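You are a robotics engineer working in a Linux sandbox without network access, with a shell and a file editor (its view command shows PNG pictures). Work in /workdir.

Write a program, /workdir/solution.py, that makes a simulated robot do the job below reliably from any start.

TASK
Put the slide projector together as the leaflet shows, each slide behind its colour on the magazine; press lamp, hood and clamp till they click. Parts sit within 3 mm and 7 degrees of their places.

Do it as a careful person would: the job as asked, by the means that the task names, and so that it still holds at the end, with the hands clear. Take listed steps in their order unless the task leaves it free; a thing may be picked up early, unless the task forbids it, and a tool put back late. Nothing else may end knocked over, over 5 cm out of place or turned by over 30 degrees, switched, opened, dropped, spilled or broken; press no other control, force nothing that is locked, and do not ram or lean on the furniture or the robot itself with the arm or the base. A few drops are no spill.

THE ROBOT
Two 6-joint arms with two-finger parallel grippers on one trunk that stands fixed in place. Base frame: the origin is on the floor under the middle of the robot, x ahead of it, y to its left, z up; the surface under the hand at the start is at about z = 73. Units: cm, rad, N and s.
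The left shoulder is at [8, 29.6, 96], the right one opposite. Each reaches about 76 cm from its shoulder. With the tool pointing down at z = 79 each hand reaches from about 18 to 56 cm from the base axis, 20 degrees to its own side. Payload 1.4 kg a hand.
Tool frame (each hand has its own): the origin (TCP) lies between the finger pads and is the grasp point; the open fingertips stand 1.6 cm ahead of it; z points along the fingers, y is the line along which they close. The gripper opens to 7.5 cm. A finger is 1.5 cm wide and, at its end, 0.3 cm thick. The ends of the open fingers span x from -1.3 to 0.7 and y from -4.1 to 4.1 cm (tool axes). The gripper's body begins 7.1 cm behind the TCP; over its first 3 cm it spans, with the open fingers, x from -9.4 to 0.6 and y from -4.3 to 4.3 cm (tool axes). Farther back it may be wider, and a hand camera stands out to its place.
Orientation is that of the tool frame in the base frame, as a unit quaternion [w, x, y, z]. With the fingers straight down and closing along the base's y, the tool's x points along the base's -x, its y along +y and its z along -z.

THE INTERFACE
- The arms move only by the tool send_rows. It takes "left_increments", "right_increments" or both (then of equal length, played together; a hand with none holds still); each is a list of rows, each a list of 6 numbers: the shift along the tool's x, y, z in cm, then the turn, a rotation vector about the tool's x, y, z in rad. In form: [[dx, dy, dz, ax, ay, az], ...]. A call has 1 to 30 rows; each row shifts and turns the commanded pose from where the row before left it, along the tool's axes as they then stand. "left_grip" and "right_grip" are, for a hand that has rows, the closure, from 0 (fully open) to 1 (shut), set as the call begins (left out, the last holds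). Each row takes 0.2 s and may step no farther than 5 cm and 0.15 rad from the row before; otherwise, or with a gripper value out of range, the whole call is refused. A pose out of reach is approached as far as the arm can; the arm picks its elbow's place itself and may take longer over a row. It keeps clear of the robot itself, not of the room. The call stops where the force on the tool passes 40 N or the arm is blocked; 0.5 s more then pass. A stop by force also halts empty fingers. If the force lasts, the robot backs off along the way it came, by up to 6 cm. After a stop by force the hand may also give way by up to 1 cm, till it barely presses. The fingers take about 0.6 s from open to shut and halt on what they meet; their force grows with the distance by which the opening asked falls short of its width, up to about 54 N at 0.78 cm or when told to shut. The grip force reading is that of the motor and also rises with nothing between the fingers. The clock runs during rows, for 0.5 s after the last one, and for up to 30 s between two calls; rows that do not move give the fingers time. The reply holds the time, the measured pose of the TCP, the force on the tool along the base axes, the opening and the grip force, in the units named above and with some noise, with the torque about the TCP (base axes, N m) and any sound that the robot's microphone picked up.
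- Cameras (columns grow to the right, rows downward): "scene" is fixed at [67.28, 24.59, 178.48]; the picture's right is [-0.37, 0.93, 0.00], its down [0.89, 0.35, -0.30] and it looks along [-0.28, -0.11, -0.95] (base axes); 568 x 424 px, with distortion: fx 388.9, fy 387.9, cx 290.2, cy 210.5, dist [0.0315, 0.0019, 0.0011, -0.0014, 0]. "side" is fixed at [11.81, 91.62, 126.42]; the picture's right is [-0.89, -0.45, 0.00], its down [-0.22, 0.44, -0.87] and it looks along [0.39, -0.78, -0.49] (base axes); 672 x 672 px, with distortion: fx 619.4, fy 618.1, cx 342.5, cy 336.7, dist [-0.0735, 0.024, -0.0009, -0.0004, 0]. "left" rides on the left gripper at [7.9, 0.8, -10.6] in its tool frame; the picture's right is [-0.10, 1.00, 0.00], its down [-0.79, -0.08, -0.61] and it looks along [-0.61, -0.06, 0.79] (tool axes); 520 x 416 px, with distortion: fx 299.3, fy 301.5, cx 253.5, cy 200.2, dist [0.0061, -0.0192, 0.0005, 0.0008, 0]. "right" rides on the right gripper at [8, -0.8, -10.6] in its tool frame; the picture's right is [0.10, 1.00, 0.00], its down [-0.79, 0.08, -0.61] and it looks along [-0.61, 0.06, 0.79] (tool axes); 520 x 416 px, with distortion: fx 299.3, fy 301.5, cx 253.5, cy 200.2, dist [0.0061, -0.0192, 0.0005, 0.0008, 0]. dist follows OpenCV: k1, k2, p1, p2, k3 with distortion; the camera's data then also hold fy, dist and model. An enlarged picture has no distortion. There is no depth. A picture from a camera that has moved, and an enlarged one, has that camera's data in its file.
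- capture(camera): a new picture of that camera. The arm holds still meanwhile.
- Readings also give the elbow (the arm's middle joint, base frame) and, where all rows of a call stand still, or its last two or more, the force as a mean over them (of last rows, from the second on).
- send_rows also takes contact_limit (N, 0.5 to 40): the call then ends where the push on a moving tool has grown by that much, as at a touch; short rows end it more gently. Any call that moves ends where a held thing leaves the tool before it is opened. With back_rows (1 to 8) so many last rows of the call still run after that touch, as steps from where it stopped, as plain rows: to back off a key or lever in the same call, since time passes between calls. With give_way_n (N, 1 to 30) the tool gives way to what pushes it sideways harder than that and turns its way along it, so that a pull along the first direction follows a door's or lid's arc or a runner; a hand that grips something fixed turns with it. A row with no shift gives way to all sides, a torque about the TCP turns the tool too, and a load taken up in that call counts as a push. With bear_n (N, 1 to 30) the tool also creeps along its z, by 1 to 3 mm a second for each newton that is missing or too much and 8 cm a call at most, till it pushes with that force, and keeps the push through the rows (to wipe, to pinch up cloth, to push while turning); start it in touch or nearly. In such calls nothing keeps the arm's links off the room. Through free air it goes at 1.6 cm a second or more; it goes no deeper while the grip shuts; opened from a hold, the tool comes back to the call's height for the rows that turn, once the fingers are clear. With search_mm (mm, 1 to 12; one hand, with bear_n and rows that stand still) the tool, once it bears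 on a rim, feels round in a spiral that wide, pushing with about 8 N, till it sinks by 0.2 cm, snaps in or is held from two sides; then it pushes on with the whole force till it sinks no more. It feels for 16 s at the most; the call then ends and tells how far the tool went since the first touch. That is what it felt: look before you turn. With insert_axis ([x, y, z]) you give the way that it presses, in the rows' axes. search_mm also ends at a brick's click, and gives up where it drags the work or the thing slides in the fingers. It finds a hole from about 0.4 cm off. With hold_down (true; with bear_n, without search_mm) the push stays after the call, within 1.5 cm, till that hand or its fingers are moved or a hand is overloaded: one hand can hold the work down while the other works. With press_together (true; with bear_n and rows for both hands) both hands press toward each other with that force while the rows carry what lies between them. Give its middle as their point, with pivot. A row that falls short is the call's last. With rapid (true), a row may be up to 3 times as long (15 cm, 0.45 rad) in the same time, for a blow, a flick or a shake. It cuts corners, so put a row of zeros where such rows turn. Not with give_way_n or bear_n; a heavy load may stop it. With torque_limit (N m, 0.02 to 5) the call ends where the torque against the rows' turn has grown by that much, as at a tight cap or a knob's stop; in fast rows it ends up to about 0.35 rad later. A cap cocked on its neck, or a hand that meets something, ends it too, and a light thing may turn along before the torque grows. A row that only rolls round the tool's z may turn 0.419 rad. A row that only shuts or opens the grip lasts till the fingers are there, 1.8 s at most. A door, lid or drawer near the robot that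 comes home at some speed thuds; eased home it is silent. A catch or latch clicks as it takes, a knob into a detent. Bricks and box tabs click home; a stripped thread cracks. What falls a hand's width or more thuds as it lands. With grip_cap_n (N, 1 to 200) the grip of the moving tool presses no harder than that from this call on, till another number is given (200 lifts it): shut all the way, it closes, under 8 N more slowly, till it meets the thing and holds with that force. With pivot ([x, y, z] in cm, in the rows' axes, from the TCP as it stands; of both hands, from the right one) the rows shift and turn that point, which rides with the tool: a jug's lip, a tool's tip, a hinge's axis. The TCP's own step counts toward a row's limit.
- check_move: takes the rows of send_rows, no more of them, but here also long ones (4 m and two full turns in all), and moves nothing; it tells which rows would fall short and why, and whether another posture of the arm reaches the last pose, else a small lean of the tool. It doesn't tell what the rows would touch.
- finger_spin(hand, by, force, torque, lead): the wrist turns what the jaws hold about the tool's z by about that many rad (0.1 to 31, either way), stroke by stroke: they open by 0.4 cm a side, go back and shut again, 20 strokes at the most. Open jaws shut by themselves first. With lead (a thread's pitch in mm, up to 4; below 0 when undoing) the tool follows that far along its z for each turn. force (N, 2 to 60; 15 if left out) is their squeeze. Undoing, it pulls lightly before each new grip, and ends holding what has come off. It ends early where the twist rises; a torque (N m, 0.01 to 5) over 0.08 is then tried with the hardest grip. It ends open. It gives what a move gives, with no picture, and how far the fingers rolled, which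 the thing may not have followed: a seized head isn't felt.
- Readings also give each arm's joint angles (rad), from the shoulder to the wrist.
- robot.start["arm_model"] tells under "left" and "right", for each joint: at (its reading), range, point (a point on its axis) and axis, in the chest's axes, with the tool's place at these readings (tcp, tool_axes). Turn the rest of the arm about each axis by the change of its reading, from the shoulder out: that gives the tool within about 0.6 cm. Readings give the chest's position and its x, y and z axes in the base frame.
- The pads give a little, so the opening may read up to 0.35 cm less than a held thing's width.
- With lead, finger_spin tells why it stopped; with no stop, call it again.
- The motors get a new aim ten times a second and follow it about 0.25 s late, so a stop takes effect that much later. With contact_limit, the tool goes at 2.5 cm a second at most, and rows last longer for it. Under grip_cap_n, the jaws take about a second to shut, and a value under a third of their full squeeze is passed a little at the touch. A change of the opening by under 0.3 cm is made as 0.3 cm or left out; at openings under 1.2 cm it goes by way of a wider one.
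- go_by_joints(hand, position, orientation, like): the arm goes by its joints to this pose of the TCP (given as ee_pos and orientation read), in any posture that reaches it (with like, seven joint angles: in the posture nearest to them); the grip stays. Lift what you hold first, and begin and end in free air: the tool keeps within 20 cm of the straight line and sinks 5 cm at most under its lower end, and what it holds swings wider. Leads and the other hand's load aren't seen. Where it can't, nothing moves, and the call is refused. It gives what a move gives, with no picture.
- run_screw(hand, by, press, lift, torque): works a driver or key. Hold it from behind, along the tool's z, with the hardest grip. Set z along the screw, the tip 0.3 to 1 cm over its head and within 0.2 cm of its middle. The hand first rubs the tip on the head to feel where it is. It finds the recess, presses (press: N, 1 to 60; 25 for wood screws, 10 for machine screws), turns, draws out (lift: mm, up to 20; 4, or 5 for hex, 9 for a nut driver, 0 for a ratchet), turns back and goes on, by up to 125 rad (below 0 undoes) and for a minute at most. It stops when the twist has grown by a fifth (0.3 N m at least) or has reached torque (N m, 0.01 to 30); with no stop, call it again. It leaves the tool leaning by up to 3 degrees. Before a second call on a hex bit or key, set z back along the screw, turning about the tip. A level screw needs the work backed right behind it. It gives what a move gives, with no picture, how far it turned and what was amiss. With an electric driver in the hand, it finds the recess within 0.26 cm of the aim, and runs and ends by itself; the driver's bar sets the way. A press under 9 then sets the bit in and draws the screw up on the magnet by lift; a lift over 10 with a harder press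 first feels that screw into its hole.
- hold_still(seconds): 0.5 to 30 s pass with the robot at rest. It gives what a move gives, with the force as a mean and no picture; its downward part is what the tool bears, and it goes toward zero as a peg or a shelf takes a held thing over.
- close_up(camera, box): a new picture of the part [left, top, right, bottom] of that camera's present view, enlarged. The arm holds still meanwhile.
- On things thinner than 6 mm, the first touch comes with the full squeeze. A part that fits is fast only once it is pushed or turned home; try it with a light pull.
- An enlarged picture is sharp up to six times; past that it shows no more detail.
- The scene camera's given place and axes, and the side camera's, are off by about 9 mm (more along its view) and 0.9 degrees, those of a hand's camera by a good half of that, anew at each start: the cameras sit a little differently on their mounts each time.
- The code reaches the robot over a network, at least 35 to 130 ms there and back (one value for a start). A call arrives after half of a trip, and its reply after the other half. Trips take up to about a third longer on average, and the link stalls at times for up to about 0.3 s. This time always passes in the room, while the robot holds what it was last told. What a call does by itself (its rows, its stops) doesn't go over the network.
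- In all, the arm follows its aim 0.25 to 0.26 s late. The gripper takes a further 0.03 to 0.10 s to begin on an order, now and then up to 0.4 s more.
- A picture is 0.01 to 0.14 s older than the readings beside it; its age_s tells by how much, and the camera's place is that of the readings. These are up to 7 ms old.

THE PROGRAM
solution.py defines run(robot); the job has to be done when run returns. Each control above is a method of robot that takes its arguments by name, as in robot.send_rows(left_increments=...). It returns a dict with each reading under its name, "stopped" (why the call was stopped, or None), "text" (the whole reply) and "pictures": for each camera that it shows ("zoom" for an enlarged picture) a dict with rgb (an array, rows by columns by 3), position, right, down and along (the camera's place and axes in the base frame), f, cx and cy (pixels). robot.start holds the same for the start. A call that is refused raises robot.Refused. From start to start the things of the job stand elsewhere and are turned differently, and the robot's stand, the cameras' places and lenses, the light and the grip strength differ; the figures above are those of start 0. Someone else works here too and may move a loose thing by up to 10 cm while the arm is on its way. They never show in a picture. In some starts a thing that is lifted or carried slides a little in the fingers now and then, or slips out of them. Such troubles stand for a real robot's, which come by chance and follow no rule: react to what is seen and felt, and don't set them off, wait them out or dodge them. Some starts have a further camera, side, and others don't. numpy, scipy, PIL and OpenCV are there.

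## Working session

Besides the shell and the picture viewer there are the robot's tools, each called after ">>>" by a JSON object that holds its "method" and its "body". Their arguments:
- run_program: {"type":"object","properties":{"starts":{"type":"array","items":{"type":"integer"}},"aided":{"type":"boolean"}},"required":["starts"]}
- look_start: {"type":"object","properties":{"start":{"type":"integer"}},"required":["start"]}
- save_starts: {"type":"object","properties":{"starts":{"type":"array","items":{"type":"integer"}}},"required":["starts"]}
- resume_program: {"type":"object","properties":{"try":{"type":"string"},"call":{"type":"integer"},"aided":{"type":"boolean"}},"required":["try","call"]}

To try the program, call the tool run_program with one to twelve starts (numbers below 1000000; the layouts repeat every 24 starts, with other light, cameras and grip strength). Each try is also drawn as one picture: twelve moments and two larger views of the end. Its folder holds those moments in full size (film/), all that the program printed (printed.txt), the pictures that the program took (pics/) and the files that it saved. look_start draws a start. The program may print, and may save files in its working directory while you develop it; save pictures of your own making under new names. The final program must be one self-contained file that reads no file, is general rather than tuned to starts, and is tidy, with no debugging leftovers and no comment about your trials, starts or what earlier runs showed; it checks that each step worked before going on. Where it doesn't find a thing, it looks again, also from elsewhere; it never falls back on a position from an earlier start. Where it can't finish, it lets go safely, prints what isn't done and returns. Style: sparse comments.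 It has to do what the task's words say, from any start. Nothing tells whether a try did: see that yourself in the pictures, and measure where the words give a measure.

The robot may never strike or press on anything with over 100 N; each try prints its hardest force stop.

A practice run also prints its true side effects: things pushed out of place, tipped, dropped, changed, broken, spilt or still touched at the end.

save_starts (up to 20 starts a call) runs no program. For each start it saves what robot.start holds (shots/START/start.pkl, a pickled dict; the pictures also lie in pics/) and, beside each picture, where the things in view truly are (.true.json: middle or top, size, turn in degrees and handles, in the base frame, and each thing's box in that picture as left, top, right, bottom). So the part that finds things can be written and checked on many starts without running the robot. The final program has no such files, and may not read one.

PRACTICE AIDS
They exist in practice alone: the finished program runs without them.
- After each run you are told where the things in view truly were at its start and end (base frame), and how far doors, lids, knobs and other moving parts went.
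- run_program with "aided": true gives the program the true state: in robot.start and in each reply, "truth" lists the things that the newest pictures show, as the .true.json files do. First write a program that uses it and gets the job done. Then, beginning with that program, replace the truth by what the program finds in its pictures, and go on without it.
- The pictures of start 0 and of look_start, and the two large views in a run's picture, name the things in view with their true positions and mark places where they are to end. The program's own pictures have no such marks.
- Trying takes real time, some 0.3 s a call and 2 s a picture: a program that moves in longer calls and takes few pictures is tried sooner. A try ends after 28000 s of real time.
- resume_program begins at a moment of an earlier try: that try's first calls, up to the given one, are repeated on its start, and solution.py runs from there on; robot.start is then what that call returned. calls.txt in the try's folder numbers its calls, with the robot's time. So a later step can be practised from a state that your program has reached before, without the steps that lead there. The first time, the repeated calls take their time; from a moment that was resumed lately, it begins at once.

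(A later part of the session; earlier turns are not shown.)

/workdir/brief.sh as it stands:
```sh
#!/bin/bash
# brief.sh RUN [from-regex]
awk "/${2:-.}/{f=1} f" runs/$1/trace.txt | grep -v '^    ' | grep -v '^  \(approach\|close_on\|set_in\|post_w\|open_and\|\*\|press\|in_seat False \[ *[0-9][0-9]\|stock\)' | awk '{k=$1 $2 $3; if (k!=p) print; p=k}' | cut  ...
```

```bash
cd /workdir; part() { ./brief.sh $1 "== $2" | awk 'NR>1 && /^ == /{exit} {print}' | grep -v 'witness ok' | sed 's/  */ /g; s/ [0-9.]*s$//; s/skew=0 //; s/missing \[\]//' | cut -c1-130; }; part 051_start5 red; part 051_start7 mirror
```

```text
 == red (call 834, t=1756.7)
 plan_pick R g=222 w=0.30 cost=0.42 tilts 23>22
 drop red [ 47. -12. 87.] [-0. -0. 1.] 844
 dropped
found red[ 46.2 -12. 76.3] 
 plan_pick R g=691 w=0.30 cost=0.94 tilts 23>22
the red is not where it was
 search (call 860)
 plan_pick L g=226 w=0.30 cost=4.27 skew=-24 tilts 55>37
 plan_pick L g=232 w=0.30 cost=6.60 skew=-48 tilts 48>60
 plan_place L g=0 w=0.22 cost=0.73 tilts 0>60
the red has slid in the fingers
 plan_place L g=0 w=0.22 cost=0.50 tilts 0>7 via [47.9 27.55 76.27] up [-0. -1. 0.]
 plan_pick L g=0 w=0.30 cost=inf tilts 0>0
 plan_haul L g=169 w=0.80 cost=1.19 tilts 30>30 via [47.64 5.67 73. ] up [ 0. -0. 1.]
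 plan_pick L g=0 w=0.30 cost=inf tilts 0>0
 plan_haul L g=27 w=0.80 cost=0.86 tilts 22>22 via [49.64 7.67 73. ] up [ 0. -0. 1.]
 plan_pick L g=0 w=0.30 cost=inf tilts 0>0
 plan_haul L g=169 w=0.80 cost=1.19 tilts 30>30 via [47.64 7.67 73. ] up [ 0. -0. 1.]
 plan_pick L g=0 w=0.30 cost=inf tilts 0>0
 plan_haul L g=27 w=0.80 cost=0.86 tilts 22>22 via [49.64 9.67 73. ] up [ 0. -0. 1.]
 plan_pick L g=0 w=0.30 cost=inf tilts 0>0
 plan_haul L g=74 w=0.80 cost=1.12 tilts 22>22 via [47.64 9.67 73. ] up [ 0. -0. 1.]
 plan_pick L g=0 w=0.30 cost=inf tilts 0>0
 plan_haul L g=169 w=0.80 cost=1.19 tilts 30>30 via [47.64 3.67 73. ] up [ 0. -0. 1.]
 plan_pick L g=0 w=0.30 cost=inf tilts 0>0
 plan_haul L g=27 w=0.80 cost=1.00 tilts 22>22 via [49.64 3.67 73. ] up [ 0. -0. 1.]
 plan_pick L g=0 w=0.30 cost=inf tilts 0>0
 plan_haul L g=169 w=0.80 cost=1.19 tilts 30>30 via [45.64 5.67 73. ] up [ 0. -0. 1.]
 plan_pick L g=0 w=0.30 cost=inf tilts 0>0
 plan_haul L g=169 w=0.80 cost=1.19 tilts 30>30 via [45.64 7.67 73. ] up [ 0. -0. 1.]
 plan_pick L g=0 w=0.30 cost=inf tilts 0>0
 plan_haul L g=169 w=0.80 cost=1.19 tilts 30>30 via [45.64 9.67 73. ] up [ 0. -0. 1.]
 plan_pick L g=0 w=0.30 cost=inf tilts 0>0
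 plan_haul L g=169 w=0.80 cost=1.19 tilts 30>30 via [45.64 3.67 73. ] up [ 0. -0. 1.]
 plan_pick L g=0 w=0.30 cost=inf tilts 0>0
there is no way to take the red
found 
 plan_pick L g=0 w=0.30 cost=inf tilts 0>0
 plan_haul L g=169 w=0.80 cost=1.19 tilts 30>30 via [47.63 5.67 73. ] up [ 0. -0. 1.]
 plan_pick L g=0 w=0.30 cost=inf tilts 0>0
 plan_haul L g=27 w=0.80 cost=0.86 tilts 22>22 via [49.63 7.67 73. ] up [ 0. -0. 1.]
 plan_pick L g=0 w=0.30 cost=inf tilts 0>0
 plan_haul L g=169 w=0.80 cost=1.19 tilts 30>30 via [47.63 7.67 73. ] up [ 0. -0. 1.]
 plan_pick L g=0 w=0.30 cost=inf tilts 0>0
 plan_haul L g=27 w=0.80 cost=0.86 tilts 22>22 via [49.63 9.67 73. ] up [ 0. -0. 1.]
 plan_pick L g=0 w=0.30 cost=inf tilts 0>0
 plan_haul L g=74 w=0.80 cost=1.12 tilts 22>22 via [47.63 9.67 73. ] up [ 0. -0. 1.]
 plan_pick L g=0 w=0.30 cost=inf tilts 0>0
 plan_haul L g=169 w=0.80 cost=1.19 tilts 30>30 via [48.63 3.67 73. ] up [ 0. -0. 1.]
 plan_pick L g=0 w=0.30 cost=inf tilts 0>0
 plan_haul L g=169 w=0.80 cost=1.19 tilts 30>30 via [45.63 5.67 73. ] up [ 0. -0. 1.]
 plan_pick L g=0 w=0.30 cost=inf tilts 0>0
 plan_haul L g=169 w=0.80 cost=1.19 tilts 30>30 via [45.63 7.67 73. ] up [ 0. -0. 1.]
 plan_pick L g=0 w=0.30 cost=inf tilts 0>0
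 plan_haul L g=169 w=0.80 cost=1.19 tilts 30>30 via [46.63 3.67 73. ] up [ 0. -0. 1.]
 plan_pick L g=0 w=0.30 cost=inf tilts 0>0
 plan_haul L g=169 w=0.80 cost=1.19 tilts 30>30 via [45.63 9.67 73. ] up [ 0. -0. 1.]
 plan_pick L g=0 w=0.30 cost=inf tilts 0>0
 plan_haul L g=169 w=0.80 cost=1.19 tilts 30>30 via [44.63 3.67 73. ] up [ 0. -0. 1.]
 plan_pick L g=0 w=0.30 cost=inf tilts 0>0
there is no way to take the red
found 
 plan_pick L g=0 w=0.30 cost=inf tilts 0>0
 plan_haul L g=169 w=0.80 cost=1.19 tilts 30>30 via [47.62 5.68 73. ] up [ 0. -0. 1.]
 plan_pick L g=0 w=0.30 cost=inf tilts 0>0
 plan_haul L g=27 w=0.80 cost=0.86 tilts 22>22 via [49.62 7.68 73. ] up [ 0. -0. 1.]
 plan_pick L g=0 w=0.30 cost=inf tilts 0>0
 plan_haul L g=169 w=0.80 cost=1.19 tilts 30>30 via [47.62 7.68 73. ] up [ 0. -0. 1.]
 plan_pick L g=0 w=0.30 cost=inf tilts 0>0
 plan_haul L g=27 w=0.80 cost=0.86 tilts 22>22 via [49.62 9.68 73. ] up [ 0. -0. 1.]
 plan_pick L g=0 w=0.30 cost=inf tilts 0>0
 plan_haul L g=74 w=0.80 cost=1.12 tilts 22>22 via [47.62 9.68 73. ] up [ 0. -0. 1.]
 plan_pick L g=0 w=0.30 cost=inf tilts 0>0
 plan_haul L g=169 w=0.80 cost=1.19 tilts 30>30 via [48.62 3.68 73. ] up [ 0. -0. 1.]
 plan_pick L g=0 w=0.30 cost=inf tilts 0>0
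 plan_haul L g=169 w=0.80 cost=1.19 tilts 30>30 via [45.62 5.68 73. ] up [ 0. -0. 1.]
 plan_pick L g=0 w=0.30 cost=inf tilts 0>0
 plan_haul L g=169 w=0.80 cost=1.19 tilts 30>30 via [45.62 7.68 73. ] up [ 0. -0. 1.]
 plan_pick L g=0 w=0.30 cost=inf tilts 0>0
 plan_haul L g=169 w=0.80 cost=1.19 tilts 30>30 via [46.62 3.68 73. ] up [ 0. -0. 1.]
 plan_pick L g=0 w=0.30 cost=inf tilts 0>0
 plan_haul L g=169 w=0.80 cost=1.19 tilts 30>30 via [45.62 9.68 73. ] up [ 0. -0. 1.]
 plan_pick L g=0 w=0.30 cost=inf tilts 0>0
 plan_haul L g=169 w=0.80 cost=1.19 tilts 30>30 via [44.62 3.68 73. ] up [ 0. -0. 1.]
 plan_pick L g=0 w=0.30 cost=inf tilts 0>0
there is no way to take the red
found 
 plan_pick L g=0 w=0.30 cost=inf tilts 0>0
 plan_haul L g=120 w=0.80 cost=1.12 tilts 23>23 via [47.59 5.73 73. ] up [0. 0. 1.]
 plan_pick L g=0 w=0.30 cost=inf tilts 0>0
 plan_haul L g=74 w=0.80 cost=1.07 tilts 23>23 via [48.59 7.73 73. ] up [0. 0. 1.]
 plan_pick L g=0 w=0.30 cost=inf tilts 0>0
 plan_haul L g=27 w=0.80 cost=0.86 tilts 23>23 via [49.59 9.73 73. ] up [0. 0. 1.]
 plan_pick L g=0 w=0.30 cost=inf tilts 0>0
 plan_haul L g=120 w=0.80 cost=1.11 tilts 23>23 via [46.59 7.73 73. ] up [0. 0. 1.]
 plan_pick L g=0 w=0.30 cost=inf tilts 0>0
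 plan_haul L g=74 w=0.80 cost=1.07 tilts 23>23 via [47.59 9.73 73. ] up [0. 0. 1.]
 plan_pick L g=0 w=0.30 cost=inf tilts 0>0
 plan_haul L g=74 w=0.80 cost=1.14 tilts 23>23 via [48.59 3.73 73. ] up [0. 0. 1.]
 plan_pick L g=0 w=0.30 cost=inf tilts 0>0
 plan_haul L g=120 w=0.80 cost=1.12 tilts 23>23 via [45.59 5.73 73. ] up [0. 0. 1.]
 plan_pick L g=0 w=0.30 cost=inf tilts 0>0
 plan_haul L g=120 w=0.80 cost=1.11 tilts 23>23 via [46.59 3.73 73. ] up [0. 0. 1.]
 plan_pick L g=0 w=0.30 cost=inf tilts 0>0
 plan_haul L g=120 w=0.80 cost=1.11 tilts 23>23 via [45.59 9.73 73. ] up [0. 0. 1.]
 plan_pick L g=0 w=0.30 cost=inf tilts 0>0
 plan_haul L g=120 w=0.80 cost=1.12 tilts 23>23 via [44.59 7.73 73. ] up [0. 0. 1.]
 plan_pick L g=0 w=0.30 cost=inf tilts 0>0
 plan_haul L g=120 w=0.80 cost=1.12 tilts 23>23 via [44.59 3.73 73. ] up [0. 0. 1.]
 plan_pick L g=0 w=0.30 cost=inf tilts 0>0
there is no way to take the red
found 
 plan_pick L g=0 w=0.30 cost=inf tilts 0>0
 plan_haul L g=120 w=0.80 cost=1.14 tilts 23>23 via [47.61 5.75 73. ] up [0. 0. 1.]
 plan_pick L g=0 w=0.30 cost=inf tilts 0>0
 plan_haul L g=74 w=0.80 cost=1.07 tilts 23>23 via [48.61 7.75 73. ] up [0. 0. 1.]
 plan_pick L g=0 w=0.30 cost=inf tilts 0>0
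 plan_haul L g=27 w=0.80 cost=0.86 tilts 23>23 via [49.61 9.75 73. ] up [0. 0. 1.]
 plan_pick L g=0 w=0.30 cost=inf tilts 0>0
 plan_haul L g=120 w=0.80 cost=1.13 tilts 23>23 via [46.61 7.75 73. ] up [0. 0. 1.]
 plan_pick L g=0 w=0.30 cost=inf tilts 0>0
 plan_haul L g=74 w=0.80 cost=1.07 tilts 23>23 via [47.61 9.75 73. ] up [0. 0. 1.]
 plan_pick L g=0 w=0.30 cost=inf tilts 0>0
 plan_haul L g=74 w=0.80 cost=1.15 tilts 23>23 via [48.61 3.75 73. ] up [0. 0. 1.]
 plan_pick L g=0 w=0.30 cost=inf tilts 0>0
 plan_haul L g=120 w=0.80 cost=1.14 tilts 23>23 via [45.61 5.75 73. ] up [0. 0. 1.]
 plan_pick L g=0 w=0.30 cost=inf tilts 0>0
 plan_haul L g=120 w=0.80 cost=1.13 tilts 23>23 via [46.61 3.75 73. ] up [0. 0. 1.]
 plan_pick L g=0 w=0.30 cost=inf tilts 0>0
 plan_haul L g=120 w=0.80 cost=1.13 tilts 23>23 via [45.61 9.75 73. ] up [0. 0. 1.]
 plan_pick L g=0 w=0.30 cost=inf tilts 0>0
 plan_haul L g=120 w=0.80 cost=1.13 tilts 23>23 via [44.61 7.75 73. ] up [0. 0. 1.]
 plan_pick L g=0 w=0.30 cost=inf tilts 0>0
 plan_haul L g=120 w=0.80 cost=1.14 tilts 23>23 via [44.61 3.75 73. ] up [0. 0. 1.]
 plan_pick L g=0 w=0.30 cost=inf tilts 0>0
there is no way to take the red
found 
 plan_pick L g=0 w=0.30 cost=inf tilts 0>0
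 plan_haul L g=120 w=0.80 cost=1.14 tilts 23>23 via [47.61 5.75 73. ] up [0. 0. 1.]
 plan_pick L g=0 w=0.30 cost=inf tilts 0>0
 plan_haul L g=74 w=0.80 cost=1.07 tilts 23>23 via [48.61 7.75 73. ] up [0. 0. 1.]
 plan_pick L g=0 w=0.30 cost=inf tilts 0>0
 plan_haul L g=27 w=0.80 cost=0.86 tilts 23>23 via [49.61 9.75 73. ] up [0. 0. 1.]
 plan_pick L g=0 w=0.30 cost=inf tilts 0>0
 plan_haul L g=120 w=0.80 cost=1.13 tilts 23>23 via [46.61 7.75 73. ] up [0. 0. 1.]
 plan_pick L g=0 w=0.30 cost=inf tilts 0>0
 plan_haul L g=74 w=0.80 cost=1.07 tilts 23>23 via [47.61 9.75 73. ] up [0. 0. 1.]
 plan_pick L g=0 w=0.30 cost=inf tilts 0>0
 plan_haul L g=74 w=0.80 cost=1.15 tilts 23>23 via [48.61 3.75 73. ] up [0. 0. 1.]
 plan_pick L g=0 w=0.30 cost=inf tilts 0>0
 plan_haul L g=120 w=0.80 cost=1.14 tilts 23>23 via [45.61 5.75 73. ] up [0. 0. 1.]
 plan_pick L g=0 w=0.30 cost=inf tilts 0>0
 plan_haul L g=120 w=0.80 cost=1.13 tilts 23>23 via [46.61 3.75 73. ] up [0. 0. 1.]
 plan_pick L g=0 w=0.30 cost=inf tilts 0>0
 plan_haul L g=120 w=0.80 cost=1.12 tilts 23>23 via [45.61 9.75 73. ] up [0. 0. 1.]
 plan_pick L g=0 w=0.30 cost=inf tilts 0>0
 plan_haul L g=120 w=0.80 cost=1.13 tilts 23>23 via [44.61 7.75 73. ] up [0. 0. 1.]
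 plan_pick L g=0 w=0.30 cost=inf tilts 0>0
 plan_haul L g=120 w=0.80 cost=1.13 tilts 23>23 via [44.61 3.75 73. ] up [0. 0. 1.]
 plan_pick L g=0 w=0.30 cost=inf tilts 0>0
there is no way to take the red
found 
 plan_pick L g=0 w=0.30 cost=inf tilts 0>0
 plan_haul L g=120 w=0.80 cost=1.14 tilts 23>23 via [47.62 5.75 73. ] up [0. 0. 1.]
 plan_pick L g=0 w=0.30 cost=inf tilts 0>0
 plan_haul L g=74 w=0.80 cost=1.07 tilts 23>23 via [48.62 7.75 73. ] up [0. 0. 1.]
 plan_pick L g=0 w=0.30 cost=inf tilts 0>0
 plan_haul L g=27 w=0.80 cost=0.86 tilts 23>23 via [49.62 9.75 73. ] up [0. 0. 1.]
 plan_pick L g=0 w=0.30 cost=inf tilts 0>0
 plan_haul L g=120 w=0.80 cost=1.13 tilts 23>23 via [46.62 7.75 73. ] up [0. 0. 1.]
 plan_pick L g=0 w=0.30 cost=inf tilts 0>0
 plan_haul L g=74 w=0.80 cost=1.07 tilts 23>23 via [47.62 9.75 73. ] up [0. 0. 1.]
 plan_pick L g=0 w=0.30 cost=inf tilts 0>0
 plan_haul L g=74 w=0.80 cost=1.15 tilts 23>23 via [48.62 3.75 73. ] up [0. 0. 1.]
 plan_pick L g=0 w=0.30 cost=inf tilts 0>0
 plan_haul L g=120 w=0.80 cost=1.14 tilts 23>23 via [45.62 5.75 73. ] up [0. 0. 1.]
 plan_pick L g=0 w=0.30 cost=inf tilts 0>0
 plan_haul L g=120 w=0.80 cost=1.13 tilts 23>23 via [46.62 3.75 73. ] up [0. 0. 1.]
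 plan_pick L g=0 w=0.30 cost=inf tilts 0>0
 plan_haul L g=120 w=0.80 cost=1.13 tilts 23>23 via [45.62 9.75 73. ] up [0. 0. 1.]
 plan_pick L g=0 w=0.30 cost=inf tilts 0>0
 plan_haul L g=120 w=0.80 cost=1.14 tilts 23>23 via [44.62 7.75 73. ] up [0. 0. 1.]
 plan_pick L g=0 w=0.30 cost=inf tilts 0>0
 plan_haul L g=120 w=0.80 cost=1.14 tilts 23>23 via [44.62 3.75 73. ] up [0. 0. 1.]
 plan_pick L g=0 w=0.30 cost=inf tilts 0>0
there is no way to take the red
found 
 plan_pick L g=0 w=0.30 cost=inf tilts 0>0
 plan_haul L g=120 w=0.80 cost=1.14 tilts 23>23 via [47.62 5.76 73. ] up [0. 0. 1.]
 plan_pick L g=0 w=0.30 cost=inf tilts 0>0
 plan_haul L g=74 w=0.80 cost=1.07 tilts 23>23 via [48.62 7.76 73. ] up [0. 0. 1.]
 plan_pick L g=0 w=0.30 cost=inf tilts 0>0
 plan_haul L g=27 w=0.80 cost=0.86 tilts 23>23 via [49.62 9.76 73. ] up [0. 0. 1.]
 plan_pick L g=0 w=0.30 cost=inf tilts 0>0
 plan_haul L g=120 w=0.80 cost=1.13 tilts 23>23 via [46.62 7.76 73. ] up [0. 0. 1.]
 plan_pick L g=0 w=0.30 cost=inf tilts 0>0
 plan_haul L g=74 w=0.80 cost=1.07 tilts 23>23 via [47.62 9.76 73. ] up [0. 0. 1.]
 plan_pick L g=0 w=0.30 cost=inf tilts 0>0
 plan_haul L g=74 w=0.80 cost=1.15 tilts 23>23 via [48.62 3.76 73. ] up [0. 0. 1.]
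 plan_pick L g=0 w=0.30 cost=inf tilts 0>0
 plan_haul L g=120 w=0.80 cost=1.14 tilts 23>23 via [45.62 5.76 73. ] up [0. 0. 1.]
 plan_pick L g=0 w=0.30 cost=inf tilts 0>0
 plan_haul L g=120 w=0.80 cost=1.13 tilts 23>23 via [46.62 3.76 73. ] up [0. 0. 1.]
 plan_pick L g=0 w=0.30 cost=inf tilts 0>0
 plan_haul L g=120 w=0.80 cost=1.13 tilts 23>23 via [45.62 9.76 73. ] up [0. 0. 1.]
 plan_pick L g=0 w=0.30 cost=inf tilts 0>0
 plan_haul L g=120 w=0.80 cost=1.13 tilts 23>23 via [44.62 7.76 73. ] up [0. 0. 1.]
 plan_pick L g=0 w=0.30 cost=inf tilts 0>0
 plan_haul L g=120 w=0.80 cost=1.14 tilts 23>23 via [44.62 3.76 73. ] up [0. 0. 1.]
 plan_pick L g=0 w=0.30 cost=inf tilts 0>0
there is no way to take the red
found 
 plan_pick L g=0 w=0.30 cost=inf tilts 0>0
 plan_haul L g=120 w=0.80 cost=1.14 tilts 23>23 via [47.62 5.77 73. ] up [0. 0. 1.]
 plan_pick L g=0 w=0.30 cost=inf tilts 0>0
 plan_haul L g=74 w=0.80 cost=1.07 tilts 23>23 via [48.62 7.77 73. ] up [0. 0. 1.]
 plan_pick L g=0 w=0.30 cost=inf tilts 0>0
 plan_haul L g=74 w=0.80 cost=0.93 tilts 23>23 via [49.62 9.77 73. ] up [0. 0. 1.]
 plan_pick L g=0 w=0.30 cost=inf tilts 0>0
 plan_haul L g=120 w=0.80 cost=1.13 tilts 23>23 via [46.62 7.77 73. ] up [0. 0. 1.]
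 plan_pick L g=0 w=0.30 cost=inf tilts 0>0
 plan_haul L g=74 w=0.80 cost=1.07 tilts 23>23 via [47.62 9.77 73. ] up [0. 0. 1.]
 plan_pick L g=0 w=0.30 cost=inf tilts 0>0
 plan_haul L g=74 w=0.80 cost=1.15 tilts 23>23 via [48.62 3.77 73. ] up [0. 0. 1.]
 plan_pick L g=0 w=0.30 cost=inf tilts 0>0
 plan_haul L g=120 w=0.80 cost=1.14 tilts 23>23 via [45.62 5.77 73. ] up [0. 0. 1.]
 plan_pick L g=0 w=0.30 cost=inf tilts 0>0
 plan_haul L g=120 w=0.80 cost=1.13 tilts 23>23 via [46.62 3.77 73. ] up [0. 0. 1.]
 plan_pick L g=0 w=0.30 cost=inf tilts 0>0
 plan_haul L g=120 w=0.80 cost=1.12 tilts 23>23 via [45.62 9.77 73. ] up [0. 0. 1.]
 plan_pick L g=0 w=0.30 cost=inf tilts 0>0
 plan_haul L g=120 w=0.80 cost=1.13 tilts 23>23 via [44.62 7.77 73. ] up [0. 0. 1.]
 plan_pick L g=0 w=0.30 cost=inf tilts 0>0
 plan_haul L g=120 w=0.80 cost=1.13 tilts 23>23 via [44.62 3.77 73. ] up [0. 0. 1.]
 plan_pick L g=0 w=0.30 cost=inf tilts 0>0
there is no way to take the red
found 
 plan_pick L g=0 w=0.30 cost=inf tilts 0>0
 plan_haul L g=120 w=0.80 cost=1.13 tilts 23>23 via [47.62 5.77 73. ] up [0. 0. 1.]
 plan_pick L g=0 w=0.30 cost=inf tilts 0>0
 plan_haul L g=74 w=0.80 cost=1.07 tilts 23>23 via [48.62 7.77 73. ] up [0. 0. 1.]
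 plan_pick L g=0 w=0.30 cost=inf tilts 0>0
 plan_haul L g=74 w=0.80 cost=0.93 tilts 23>23 via [49.62 9.77 73. ] up [0. 0. 1.]
 plan_pick L g=0 w=0.30 cost=inf tilts 0>0
 plan_haul L g=120 w=0.80 cost=1.13 tilts 23>23 via [46.62 7.77 73. ] up [0. 0. 1.]
 plan_pick L g=0 w=0.30 cost=inf tilts 0>0
 plan_haul L g=74 w=0.80 cost=1.07 tilts 23>23 via [47.62 9.77 73. ] up [0. 0. 1.]
 plan_pick L g=0 w=0.30 cost=inf tilts 0>0
 plan_haul L g=74 w=0.80 cost=1.15 tilts 23>23 via [48.62 3.77 73. ] up [0. 0. 1.]
 plan_pick L g=0 w=0.30 cost=inf tilts 0>0
 plan_haul L g=120 w=0.80 cost=1.13 tilts 23>23 via [45.62 5.77 73. ] up [0. 0. 1.]
 plan_pick L g=0 w=0.30 cost=inf tilts 0>0
 plan_haul L g=120 w=0.80 cost=1.13 tilts 23>23 via [46.62 3.77 73. ] up [0. 0. 1.]
 plan_pick L g=0 w=0.30 cost=inf tilts 0>0
 plan_haul L g=120 w=0.80 cost=1.12 tilts 23>23 via [45.62 9.77 73. ] up [0. 0. 1.]
 plan_pick L g=0 w=0.30 cost=inf tilts 0>0
 plan_haul L g=120 w=0.80 cost=1.13 tilts 23>23 via [44.62 7.77 73. ] up [0. 0. 1.]
 plan_pick L g=0 w=0.30 cost=inf tilts 0>0
 plan_haul L g=120 w=0.80 cost=1.13 tilts 23>23 via [44.62 3.77 73. ] up [0. 0. 1.]
 plan_pick L g=0 w=0.30 cost=inf tilts 0>0
there is no way to take the red
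found 
GAVE UP the red could not be fitted 1064
 finish (call 1064)
 == mirror (call 108, t=245.8)
 plan_pick L g=216 w=0.60 cost=0.13 tilts 0>0
 drop mirror [45. 41. 88.] [ 0. -0. 1.] 118
 dropped
found mirror[90.1 15.1 75.4] 
 plan_pick L g=0 w=0.60 cost=inf tilts 0>0
 plan_haul R g=126 w=0.80 cost=0.99 tilts 45>45 via [49.56 7.03 73.01] up [-0. 0. 1.]
 plan_pick L g=0 w=0.60 cost=inf tilts 0>0
 plan_haul R g=126 w=0.80 cost=1.00 tilts 45>45 via [49.56 5.03 73.01] up [-0. 0. 1.]
 plan_pick L g=0 w=0.60 cost=inf tilts 0>0
 plan_haul R g=126 w=0.80 cost=1.00 tilts 45>45 via [51.56 5.03 73.01] up [-0. 0. 1.]
 plan_pick L g=0 w=0.60 cost=inf tilts 0>0
 plan_haul R g=126 w=0.80 cost=1.00 tilts 45>45 via [48.56 3.03 73.01] up [-0. 0. 1.]
 plan_pick L g=0 w=0.60 cost=inf tilts 0>0
 plan_haul R g=126 w=0.80 cost=1.00 tilts 45>45 via [51.56 3.03 73.01] up [-0. 0. 1.]
 plan_pick L g=0 w=0.60 cost=inf tilts 0>0
the mirror is not where it was
 search (call 133)
 plan_pick L g=0 w=0.60 cost=inf tilts 0>0
 plan_haul R g=126 w=0.80 cost=0.99 tilts 45>45 via [49.56 7.03 73.01] up [-0. 0. 1.]
 plan_pick L g=0 w=0.60 cost=inf tilts 0>0
 plan_haul R g=126 w=0.80 cost=1.00 tilts 45>45 via [49.56 5.03 73.01] up [-0. 0. 1.]
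 plan_pick L g=0 w=0.60 cost=inf tilts 0>0
 plan_haul R g=126 w=0.80 cost=1.00 tilts 45>45 via [51.56 5.03 73.01] up [-0. 0. 1.]
 plan_pick L g=0 w=0.60 cost=inf tilts 0>0
 plan_haul R g=126 w=0.80 cost=1.00 tilts 45>45 via [48.56 3.03 73.01] up [-0. 0. 1.]
 plan_pick L g=0 w=0.60 cost=inf tilts 0>0
 plan_haul R g=126 w=0.80 cost=1.00 tilts 45>45 via [51.56 3.03 73.01] up [-0. 0. 1.]
 plan_pick L g=0 w=0.60 cost=inf tilts 0>0
the mirror is not where it was
 search (call 140)
 plan_pick L g=0 w=0.60 cost=inf tilts 0>0
 plan_haul R g=126 w=0.80 cost=0.99 tilts 45>45 via [49.55 7.03 73.01] up [-0. 0. 1.]
 plan_pick L g=0 w=0.60 cost=inf tilts 0>0
 plan_haul R g=126 w=0.80 cost=1.00 tilts 45>45 via [49.55 5.03 73.01] up [-0. 0. 1.]
 plan_pick L g=0 w=0.60 cost=inf tilts 0>0
 plan_haul R g=126 w=0.80 cost=1.00 tilts 45>45 via [51.55 5.03 73.01] up [-0. 0. 1.]
 plan_pick L g=0 w=0.60 cost=inf tilts 0>0
 plan_haul R g=126 w=0.80 cost=1.00 tilts 45>45 via [48.55 3.03 73.01] up [-0. 0. 1.]
 plan_pick L g=0 w=0.60 cost=inf tilts 0>0
 plan_haul R g=126 w=0.80 cost=1.00 tilts 45>45 via [51.55 3.03 73.01] up [-0. 0. 1.]
 plan_pick L g=0 w=0.60 cost=inf tilts 0>0
there is no way to take the mirror
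found 
 plan_pick L g=0 w=0.60 cost=inf tilts 0>0
 plan_haul R g=126 w=0.80 cost=0.99 tilts 45>45 via [49.56 7.05 73.01] up [-0. 0. 1.]
 plan_pick L g=0 w=0.60 cost=inf tilts 0>0
 plan_haul R g=126 w=0.80 cost=1.00 tilts 45>45 via [49.56 5.05 73.01] up [-0. 0. 1.]
 plan_pick L g=0 w=0.60 cost=inf tilts 0>0
 plan_haul R g=126 w=0.80 cost=1.00 tilts 45>45 via [51.56 5.05 73.01] up [-0. 0. 1.]
 plan_pick L g=0 w=0.60 cost=inf tilts 0>0
 plan_haul R g=126 w=0.80 cost=1.00 tilts 45>45 via [48.56 3.05 73.01] up [-0. 0. 1.]
 plan_pick L g=0 w=0.60 cost=inf tilts 0>0
 plan_haul R g=126 w=0.80 cost=1.00 tilts 45>45 via [51.56 3.05 73.01] up [-0. 0. 1.]
 plan_pick L g=0 w=0.60 cost=inf tilts 0>0
there is no way to take the mirror
found 
 plan_pick L g=0 w=0.60 cost=inf tilts 0>0
 plan_haul R g=126 w=0.80 cost=0.99 tilts 45>45 via [49.58 7.06 73. ] up [-0. 0. 1.]
 plan_pick L g=0 w=0.60 cost=inf tilts 0>0
 plan_haul R g=126 w=0.80 cost=1.00 tilts 45>45 via [49.58 5.06 73. ] up [-0. 0. 1.]
 plan_pick L g=0 w=0.60 cost=inf tilts 0>0
 plan_haul R g=126 w=0.80 cost=1.00 tilts 45>45 via [51.58 5.06 73. ] up [-0. 0. 1.]
 plan_pick L g=0 w=0.60 cost=inf tilts 0>0
 plan_haul R g=126 w=0.80 cost=1.00 tilts 45>45 via [48.58 3.06 73. ] up [-0. 0. 1.]
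 plan_pick L g=0 w=0.60 cost=inf tilts 0>0
 plan_haul R g=126 w=0.80 cost=1.00 tilts 45>45 via [51.58 3.06 73. ] up [-0. 0. 1.]
 plan_pick L g=0 w=0.60 cost=inf tilts 0>0
the mirror is not where it was
 search (call 169)
 plan_pick L g=0 w=0.60 cost=inf tilts 0>0
 plan_haul R g=126 w=0.80 cost=0.99 tilts 45>45 via [49.57 7.06 73. ] up [-0. 0. 1.]
 plan_pick L g=0 w=0.60 cost=inf tilts 0>0
 plan_haul R g=126 w=0.80 cost=1.00 tilts 45>45 via [49.57 5.06 73. ] up [-0. 0. 1.]
 plan_pick L g=0 w=0.60 cost=inf tilts 0>0
 plan_haul R g=126 w=0.80 cost=1.00 tilts 45>45 via [51.57 5.06 73. ] up [-0. 0. 1.]
 plan_pick L g=0 w=0.60 cost=inf tilts 0>0
 plan_haul R g=126 w=0.80 cost=1.00 tilts 45>45 via [48.57 3.06 73. ] up [-0. 0. 1.]
 plan_pick L g=0 w=0.60 cost=inf tilts 0>0
 plan_haul R g=126 w=0.80 cost=1.00 tilts 45>45 via [51.57 3.06 73. ] up [-0. 0. 1.]
 plan_pick L g=0 w=0.60 cost=inf tilts 0>0
the mirror is not where it was
 search (call 174)
found 
 plan_pick L g=0 w=0.60 cost=inf tilts 0>0
 plan_haul R g=126 w=0.80 cost=0.99 tilts 45>45 via [49.32 7.12 73. ] up [-0. 0. 1.]
 plan_pick L g=0 w=0.60 cost=inf tilts 0>0
 plan_haul R g=126 w=0.80 cost=1.00 tilts 45>45 via [50.32 5.12 73. ] up [-0. 0. 1.]
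 plan_pick L g=0 w=0.60 cost=inf tilts 0>0
 plan_haul R g=126 w=0.80 cost=1.00 tilts 45>45 via [48.32 5.12 73. ] up [-0. 0. 1.]
 plan_pick L g=0 w=0.60 cost=inf tilts 0>0
 plan_haul R g=126 w=0.80 cost=1.00 tilts 45>45 via [48.32 3.12 73. ] up [-0. 0. 1.]
 plan_pick L g=0 w=0.60 cost=inf tilts 0>0
 plan_haul R g=126 w=0.80 cost=1.00 tilts 45>45 via [51.32 3.12 73. ] up [-0. 0. 1.]
 plan_pick L g=0 w=0.60 cost=inf tilts 0>0
there is no way to take the mirror
found 
 plan_pick L g=0 w=0.60 cost=inf tilts 0>0
 plan_haul R g=126 w=0.80 cost=0.99 tilts 45>45 via [49.33 7.13 73. ] up [-0. 0. 1.]
 plan_pick L g=0 w=0.60 cost=inf tilts 0>0
 plan_haul R g=126 w=0.80 cost=1.00 tilts 45>45 via [50.33 5.13 73. ] up [-0. 0. 1.]
 plan_pick L g=0 w=0.60 cost=inf tilts 0>0
 plan_haul R g=126 w=0.80 cost=1.00 tilts 45>45 via [48.33 5.13 73. ] up [-0. 0. 1.]
 plan_pick L g=0 w=0.60 cost=inf tilts 0>0
 plan_haul R g=126 w=0.80 cost=1.00 tilts 45>45 via [48.33 3.13 73. ] up [-0. 0. 1.]
 plan_pick L g=0 w=0.60 cost=inf tilts 0>0
 plan_haul R g=126 w=0.80 cost=1.00 tilts 45>45 via [51.33 3.13 73. ] up [-0. 0. 1.]
 plan_pick L g=0 w=0.60 cost=inf tilts 0>0
there is no way to take the mirror
found mirror[89.8 15.1 75.5] 
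 plan_pick L g=0 w=0.60 cost=inf tilts 0>0
 plan_haul R g=126 w=0.80 cost=0.99 tilts 45>45 via [49.34 7.14 73. ] up [-0. 0. 1.]
 plan_pick L g=0 w=0.60 cost=inf tilts 0>0
 plan_haul R g=126 w=0.80 cost=1.00 tilts 45>45 via [50.34 5.14 73. ] up [-0. 0. 1.]
 plan_pick L g=0 w=0.60 cost=inf tilts 0>0
 plan_haul R g=126 w=0.80 cost=1.00 tilts 45>45 via [48.34 5.14 73. ] up [-0. 0. 1.]
 plan_pick L g=0 w=0.60 cost=inf tilts 0>0
 plan_haul R g=126 w=0.80 cost=1.00 tilts 45>45 via [48.34 3.14 73. ] up [-0. 0. 1.]
 plan_pick L g=0 w=0.60 cost=inf tilts 0>0
 plan_haul R g=126 w=0.80 cost=1.00 tilts 45>45 via [51.34 3.14 73. ] up [-0. 0. 1.]
 plan_pick L g=0 w=0.60 cost=inf tilts 0>0
the mirror is not where it was
 search (call 237)
 plan_pick L g=0 w=0.60 cost=inf tilts 0>0
 plan_haul R g=126 w=0.80 cost=0.99 tilts 45>45 via [49.34 7.14 73. ] up [-0. 0. 1.]
 plan_pick L g=0 w=0.60 cost=inf tilts 0>0
 plan_haul R g=126 w=0.80 cost=1.00 tilts 45>45 via [50.34 5.14 73. ] up [-0. 0. 1.]
 plan_pick L g=0 w=0.60 cost=inf tilts 0>0
 plan_haul R g=126 w=0.80 cost=1.00 tilts 45>45 via [48.34 5.14 73. ] up [-0. 0. 1.]
 plan_pick L g=0 w=0.60 cost=inf tilts 0>0
 plan_haul R g=126 w=0.80 cost=1.00 tilts 45>45 via [48.34 3.14 73. ] up [-0. 0. 1.]
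 plan_pick L g=0 w=0.60 cost=inf tilts 0>0
 plan_haul R g=126 w=0.80 cost=1.00 tilts 45>45 via [50.34 3.14 73. ] up [-0. 0. 1.]
 plan_pick L g=0 w=0.60 cost=inf tilts 0>0
there is no way to take the mirror
found 
 plan_pick L g=0 w=0.60 cost=inf tilts 0>0
 plan_haul R g=126 w=0.80 cost=0.99 tilts 45>45 via [49.34 7.14 73. ] up [-0. 0. 1.]
 plan_pick L g=0 w=0.60 cost=inf tilts 0>0
 plan_haul R g=126 w=0.80 cost=1.00 tilts 45>45 via [50.34 5.14 73. ] up [-0. 0. 1.]
 plan_pick L g=0 w=0.60 cost=inf tilts 0>0
 plan_haul R g=126 w=0.80 cost=1.00 tilts 45>45 via [48.34 5.14 73. ] up [-0. 0. 1.]
 plan_pick L g=0 w=0.60 cost=inf tilts 0>0
 plan_haul R g=126 w=0.80 cost=1.00 tilts 45>45 via [48.34 3.14 73. ] up [-0. 0. 1.]
 plan_pick L g=0 w=0.60 cost=inf tilts 0>0
 plan_haul R g=126 w=0.80 cost=1.00 tilts 45>45 via [50.34 3.14 73. ] up [-0. 0. 1.]
 plan_pick L g=0 w=0.60 cost=inf tilts 0>0
there is no way to take the mirror
found 
 plan_pick L g=0 w=0.60 cost=inf tilts 0>0
 plan_haul R g=126 w=0.80 cost=0.99 tilts 45>45 via [49.35 7.14 73. ] up [-0. 0. 1.]
 plan_pick L g=0 w=0.60 cost=inf tilts 0>0
 plan_haul R g=126 w=0.80 cost=1.00 tilts 45>45 via [50.35 5.14 73. ] up [-0. 0. 1.]
 plan_pick L g=0 w=0.60 cost=inf tilts 0>0
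 plan_haul R g=126 w=0.80 cost=1.00 tilts 45>45 via [48.35 5.14 73. ] up [-0. 0. 1.]
 plan_pick L g=0 w=0.60 cost=inf tilts 0>0
 plan_haul R g=126 w=0.80 cost=1.00 tilts 45>45 via [48.35 3.14 73. ] up [-0. 0. 1.]
 plan_pick L g=0 w=0.60 cost=inf tilts 0>0
 plan_haul R g=126 w=0.80 cost=1.00 tilts 45>45 via [50.35 3.14 73. ] up [-0. 0. 1.]
 plan_pick L g=0 w=0.60 cost=inf tilts 0>0
there is no way to take the mirror
found mirror[45.5 42.3 76.3] 
 plan_pick L g=216 w=0.60 cost=0.14 tilts 6>0
 plan_pick L g=412 w=0.60 cost=0.22 tilts 7>15
 plan_place L g=0 w=0.53 cost=0.02 tilts 0>15
GAVE UP the mirror could not be fitted 296
 finish (call 296)
```

```bash
cd /workdir && ls && cat build.sh && cat chk.py
```

```text
all24.sh
b1.py
b2.py
b3.py
ba.py
brief.sh
build.py
build.sh
cams.pkl
chk.py
col.py
d1.py
d2.py
dev.py
e1.py
e2.py
e3.py
e4.py
e5.py
e6.py
e7.py
e9.py
ed.py
exp_head.py
fk1.py
fk2.py
layout.txt
lib.py
m_clamp.py
m_fing.py
m_hood.py
m_lamp.py
m_parts.py
m_proj.py
m_tray.py
m_win.py
maps.py
mb.py
mont.py
ok.py
ov.py
p.py
p1.py
p2.py
parts1.pkl
pics
proj1.pkl
r1.py
replay.py
resume.py
runs
shots
solution.py
src
src_039
src_040
src_041
src_042
src_049
src_v1
start0
stockov.py
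t1.py
t10.py
t11.py
t12.py
t13.py
t14.py
t15.py
t16.py
t17.py
t18.py
t19.py
t2.py
t20.py
t21.py
t22.py
t23.py
t24.py
t25.py
t26.py
t27.py
t28.py
t29.py
t3.py
t30.py
t31.py
t32.py
t33.py
t34.py
t35.py
t36.py
t37.py
t38.py
t39.py
t4.py
t40.py
t41.py
t42.py
t43.py
t44.py
t45.py
t46.py
t47.py
t48.py
t49.py
t5.py
t50.py
t51.py
t52.py
t53.py
t54.py
t55.py
t56.py
t57.py
t58.py
t6.py
t7.py
t8.py
t9.py
tr.sh
tt.sh
v
vstate.py
x.py
zoomov.py
#!/bin/bash
# build.sh [dev|final] [extra file]
cd /workdir
cat src/kin.py src/shape.py src/models.py src/see.py src/find.py src/world.py src/plan.py src/act.py src/job.py > build.py
[ "$1" != final ] && cat src/debug.py $2 >> build.py
python -c "import ast;ast.parse(open('/workdir/build.py').read())" && cp build.py solution.py && wc -l solution.py
# static check for undefined names in build.py
import ast, builtins, sys
src=open('/workdir/build.py').read(); tree=ast.parse(src); defined=set(dir(builtins))
for n in ast.walk(tree):
    if isinstance(n,(ast.FunctionDef,ast.ClassDef)): defined.add(n.name)
    elif isinstance(n,ast.Name) and not isinstance(n.ctx,ast.Load): defined.add(n.id)
    elif isinstance(n,ast.arg): defined.add(n.arg)
    elif isinstance(n,ast.alias): defined.add((n.asname or n.name).split('.')[0])
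    elif isinstance(n,ast.ExceptHandler) and n.name: defined.add(n.name)
used={n.id for n in ast.walk(tree) if isinstance(n,ast.Name) and isinstance(n.ctx,ast.Load)}
print('undefined',used-defined)
attrs={n.attr for n in ast.walk(tree) if isinstance(n,ast.Attribute)}
top={n.name for n in ast.walk(tree) if isinstance(n,(ast.FunctionDef,ast.ClassDef))}|{t.id for n in tree.body if isinstance(n,ast.Assign) for t in ast.walk(n) if isinstance(t,ast.Name) and isinstance(t.ctx,ast.Store)}|{(n.asname or n.name) for n in ast.walk(tree) if isinstance(n,ast.alias)}
print('unused',top-used-attrs-{'__init__','run'})
```

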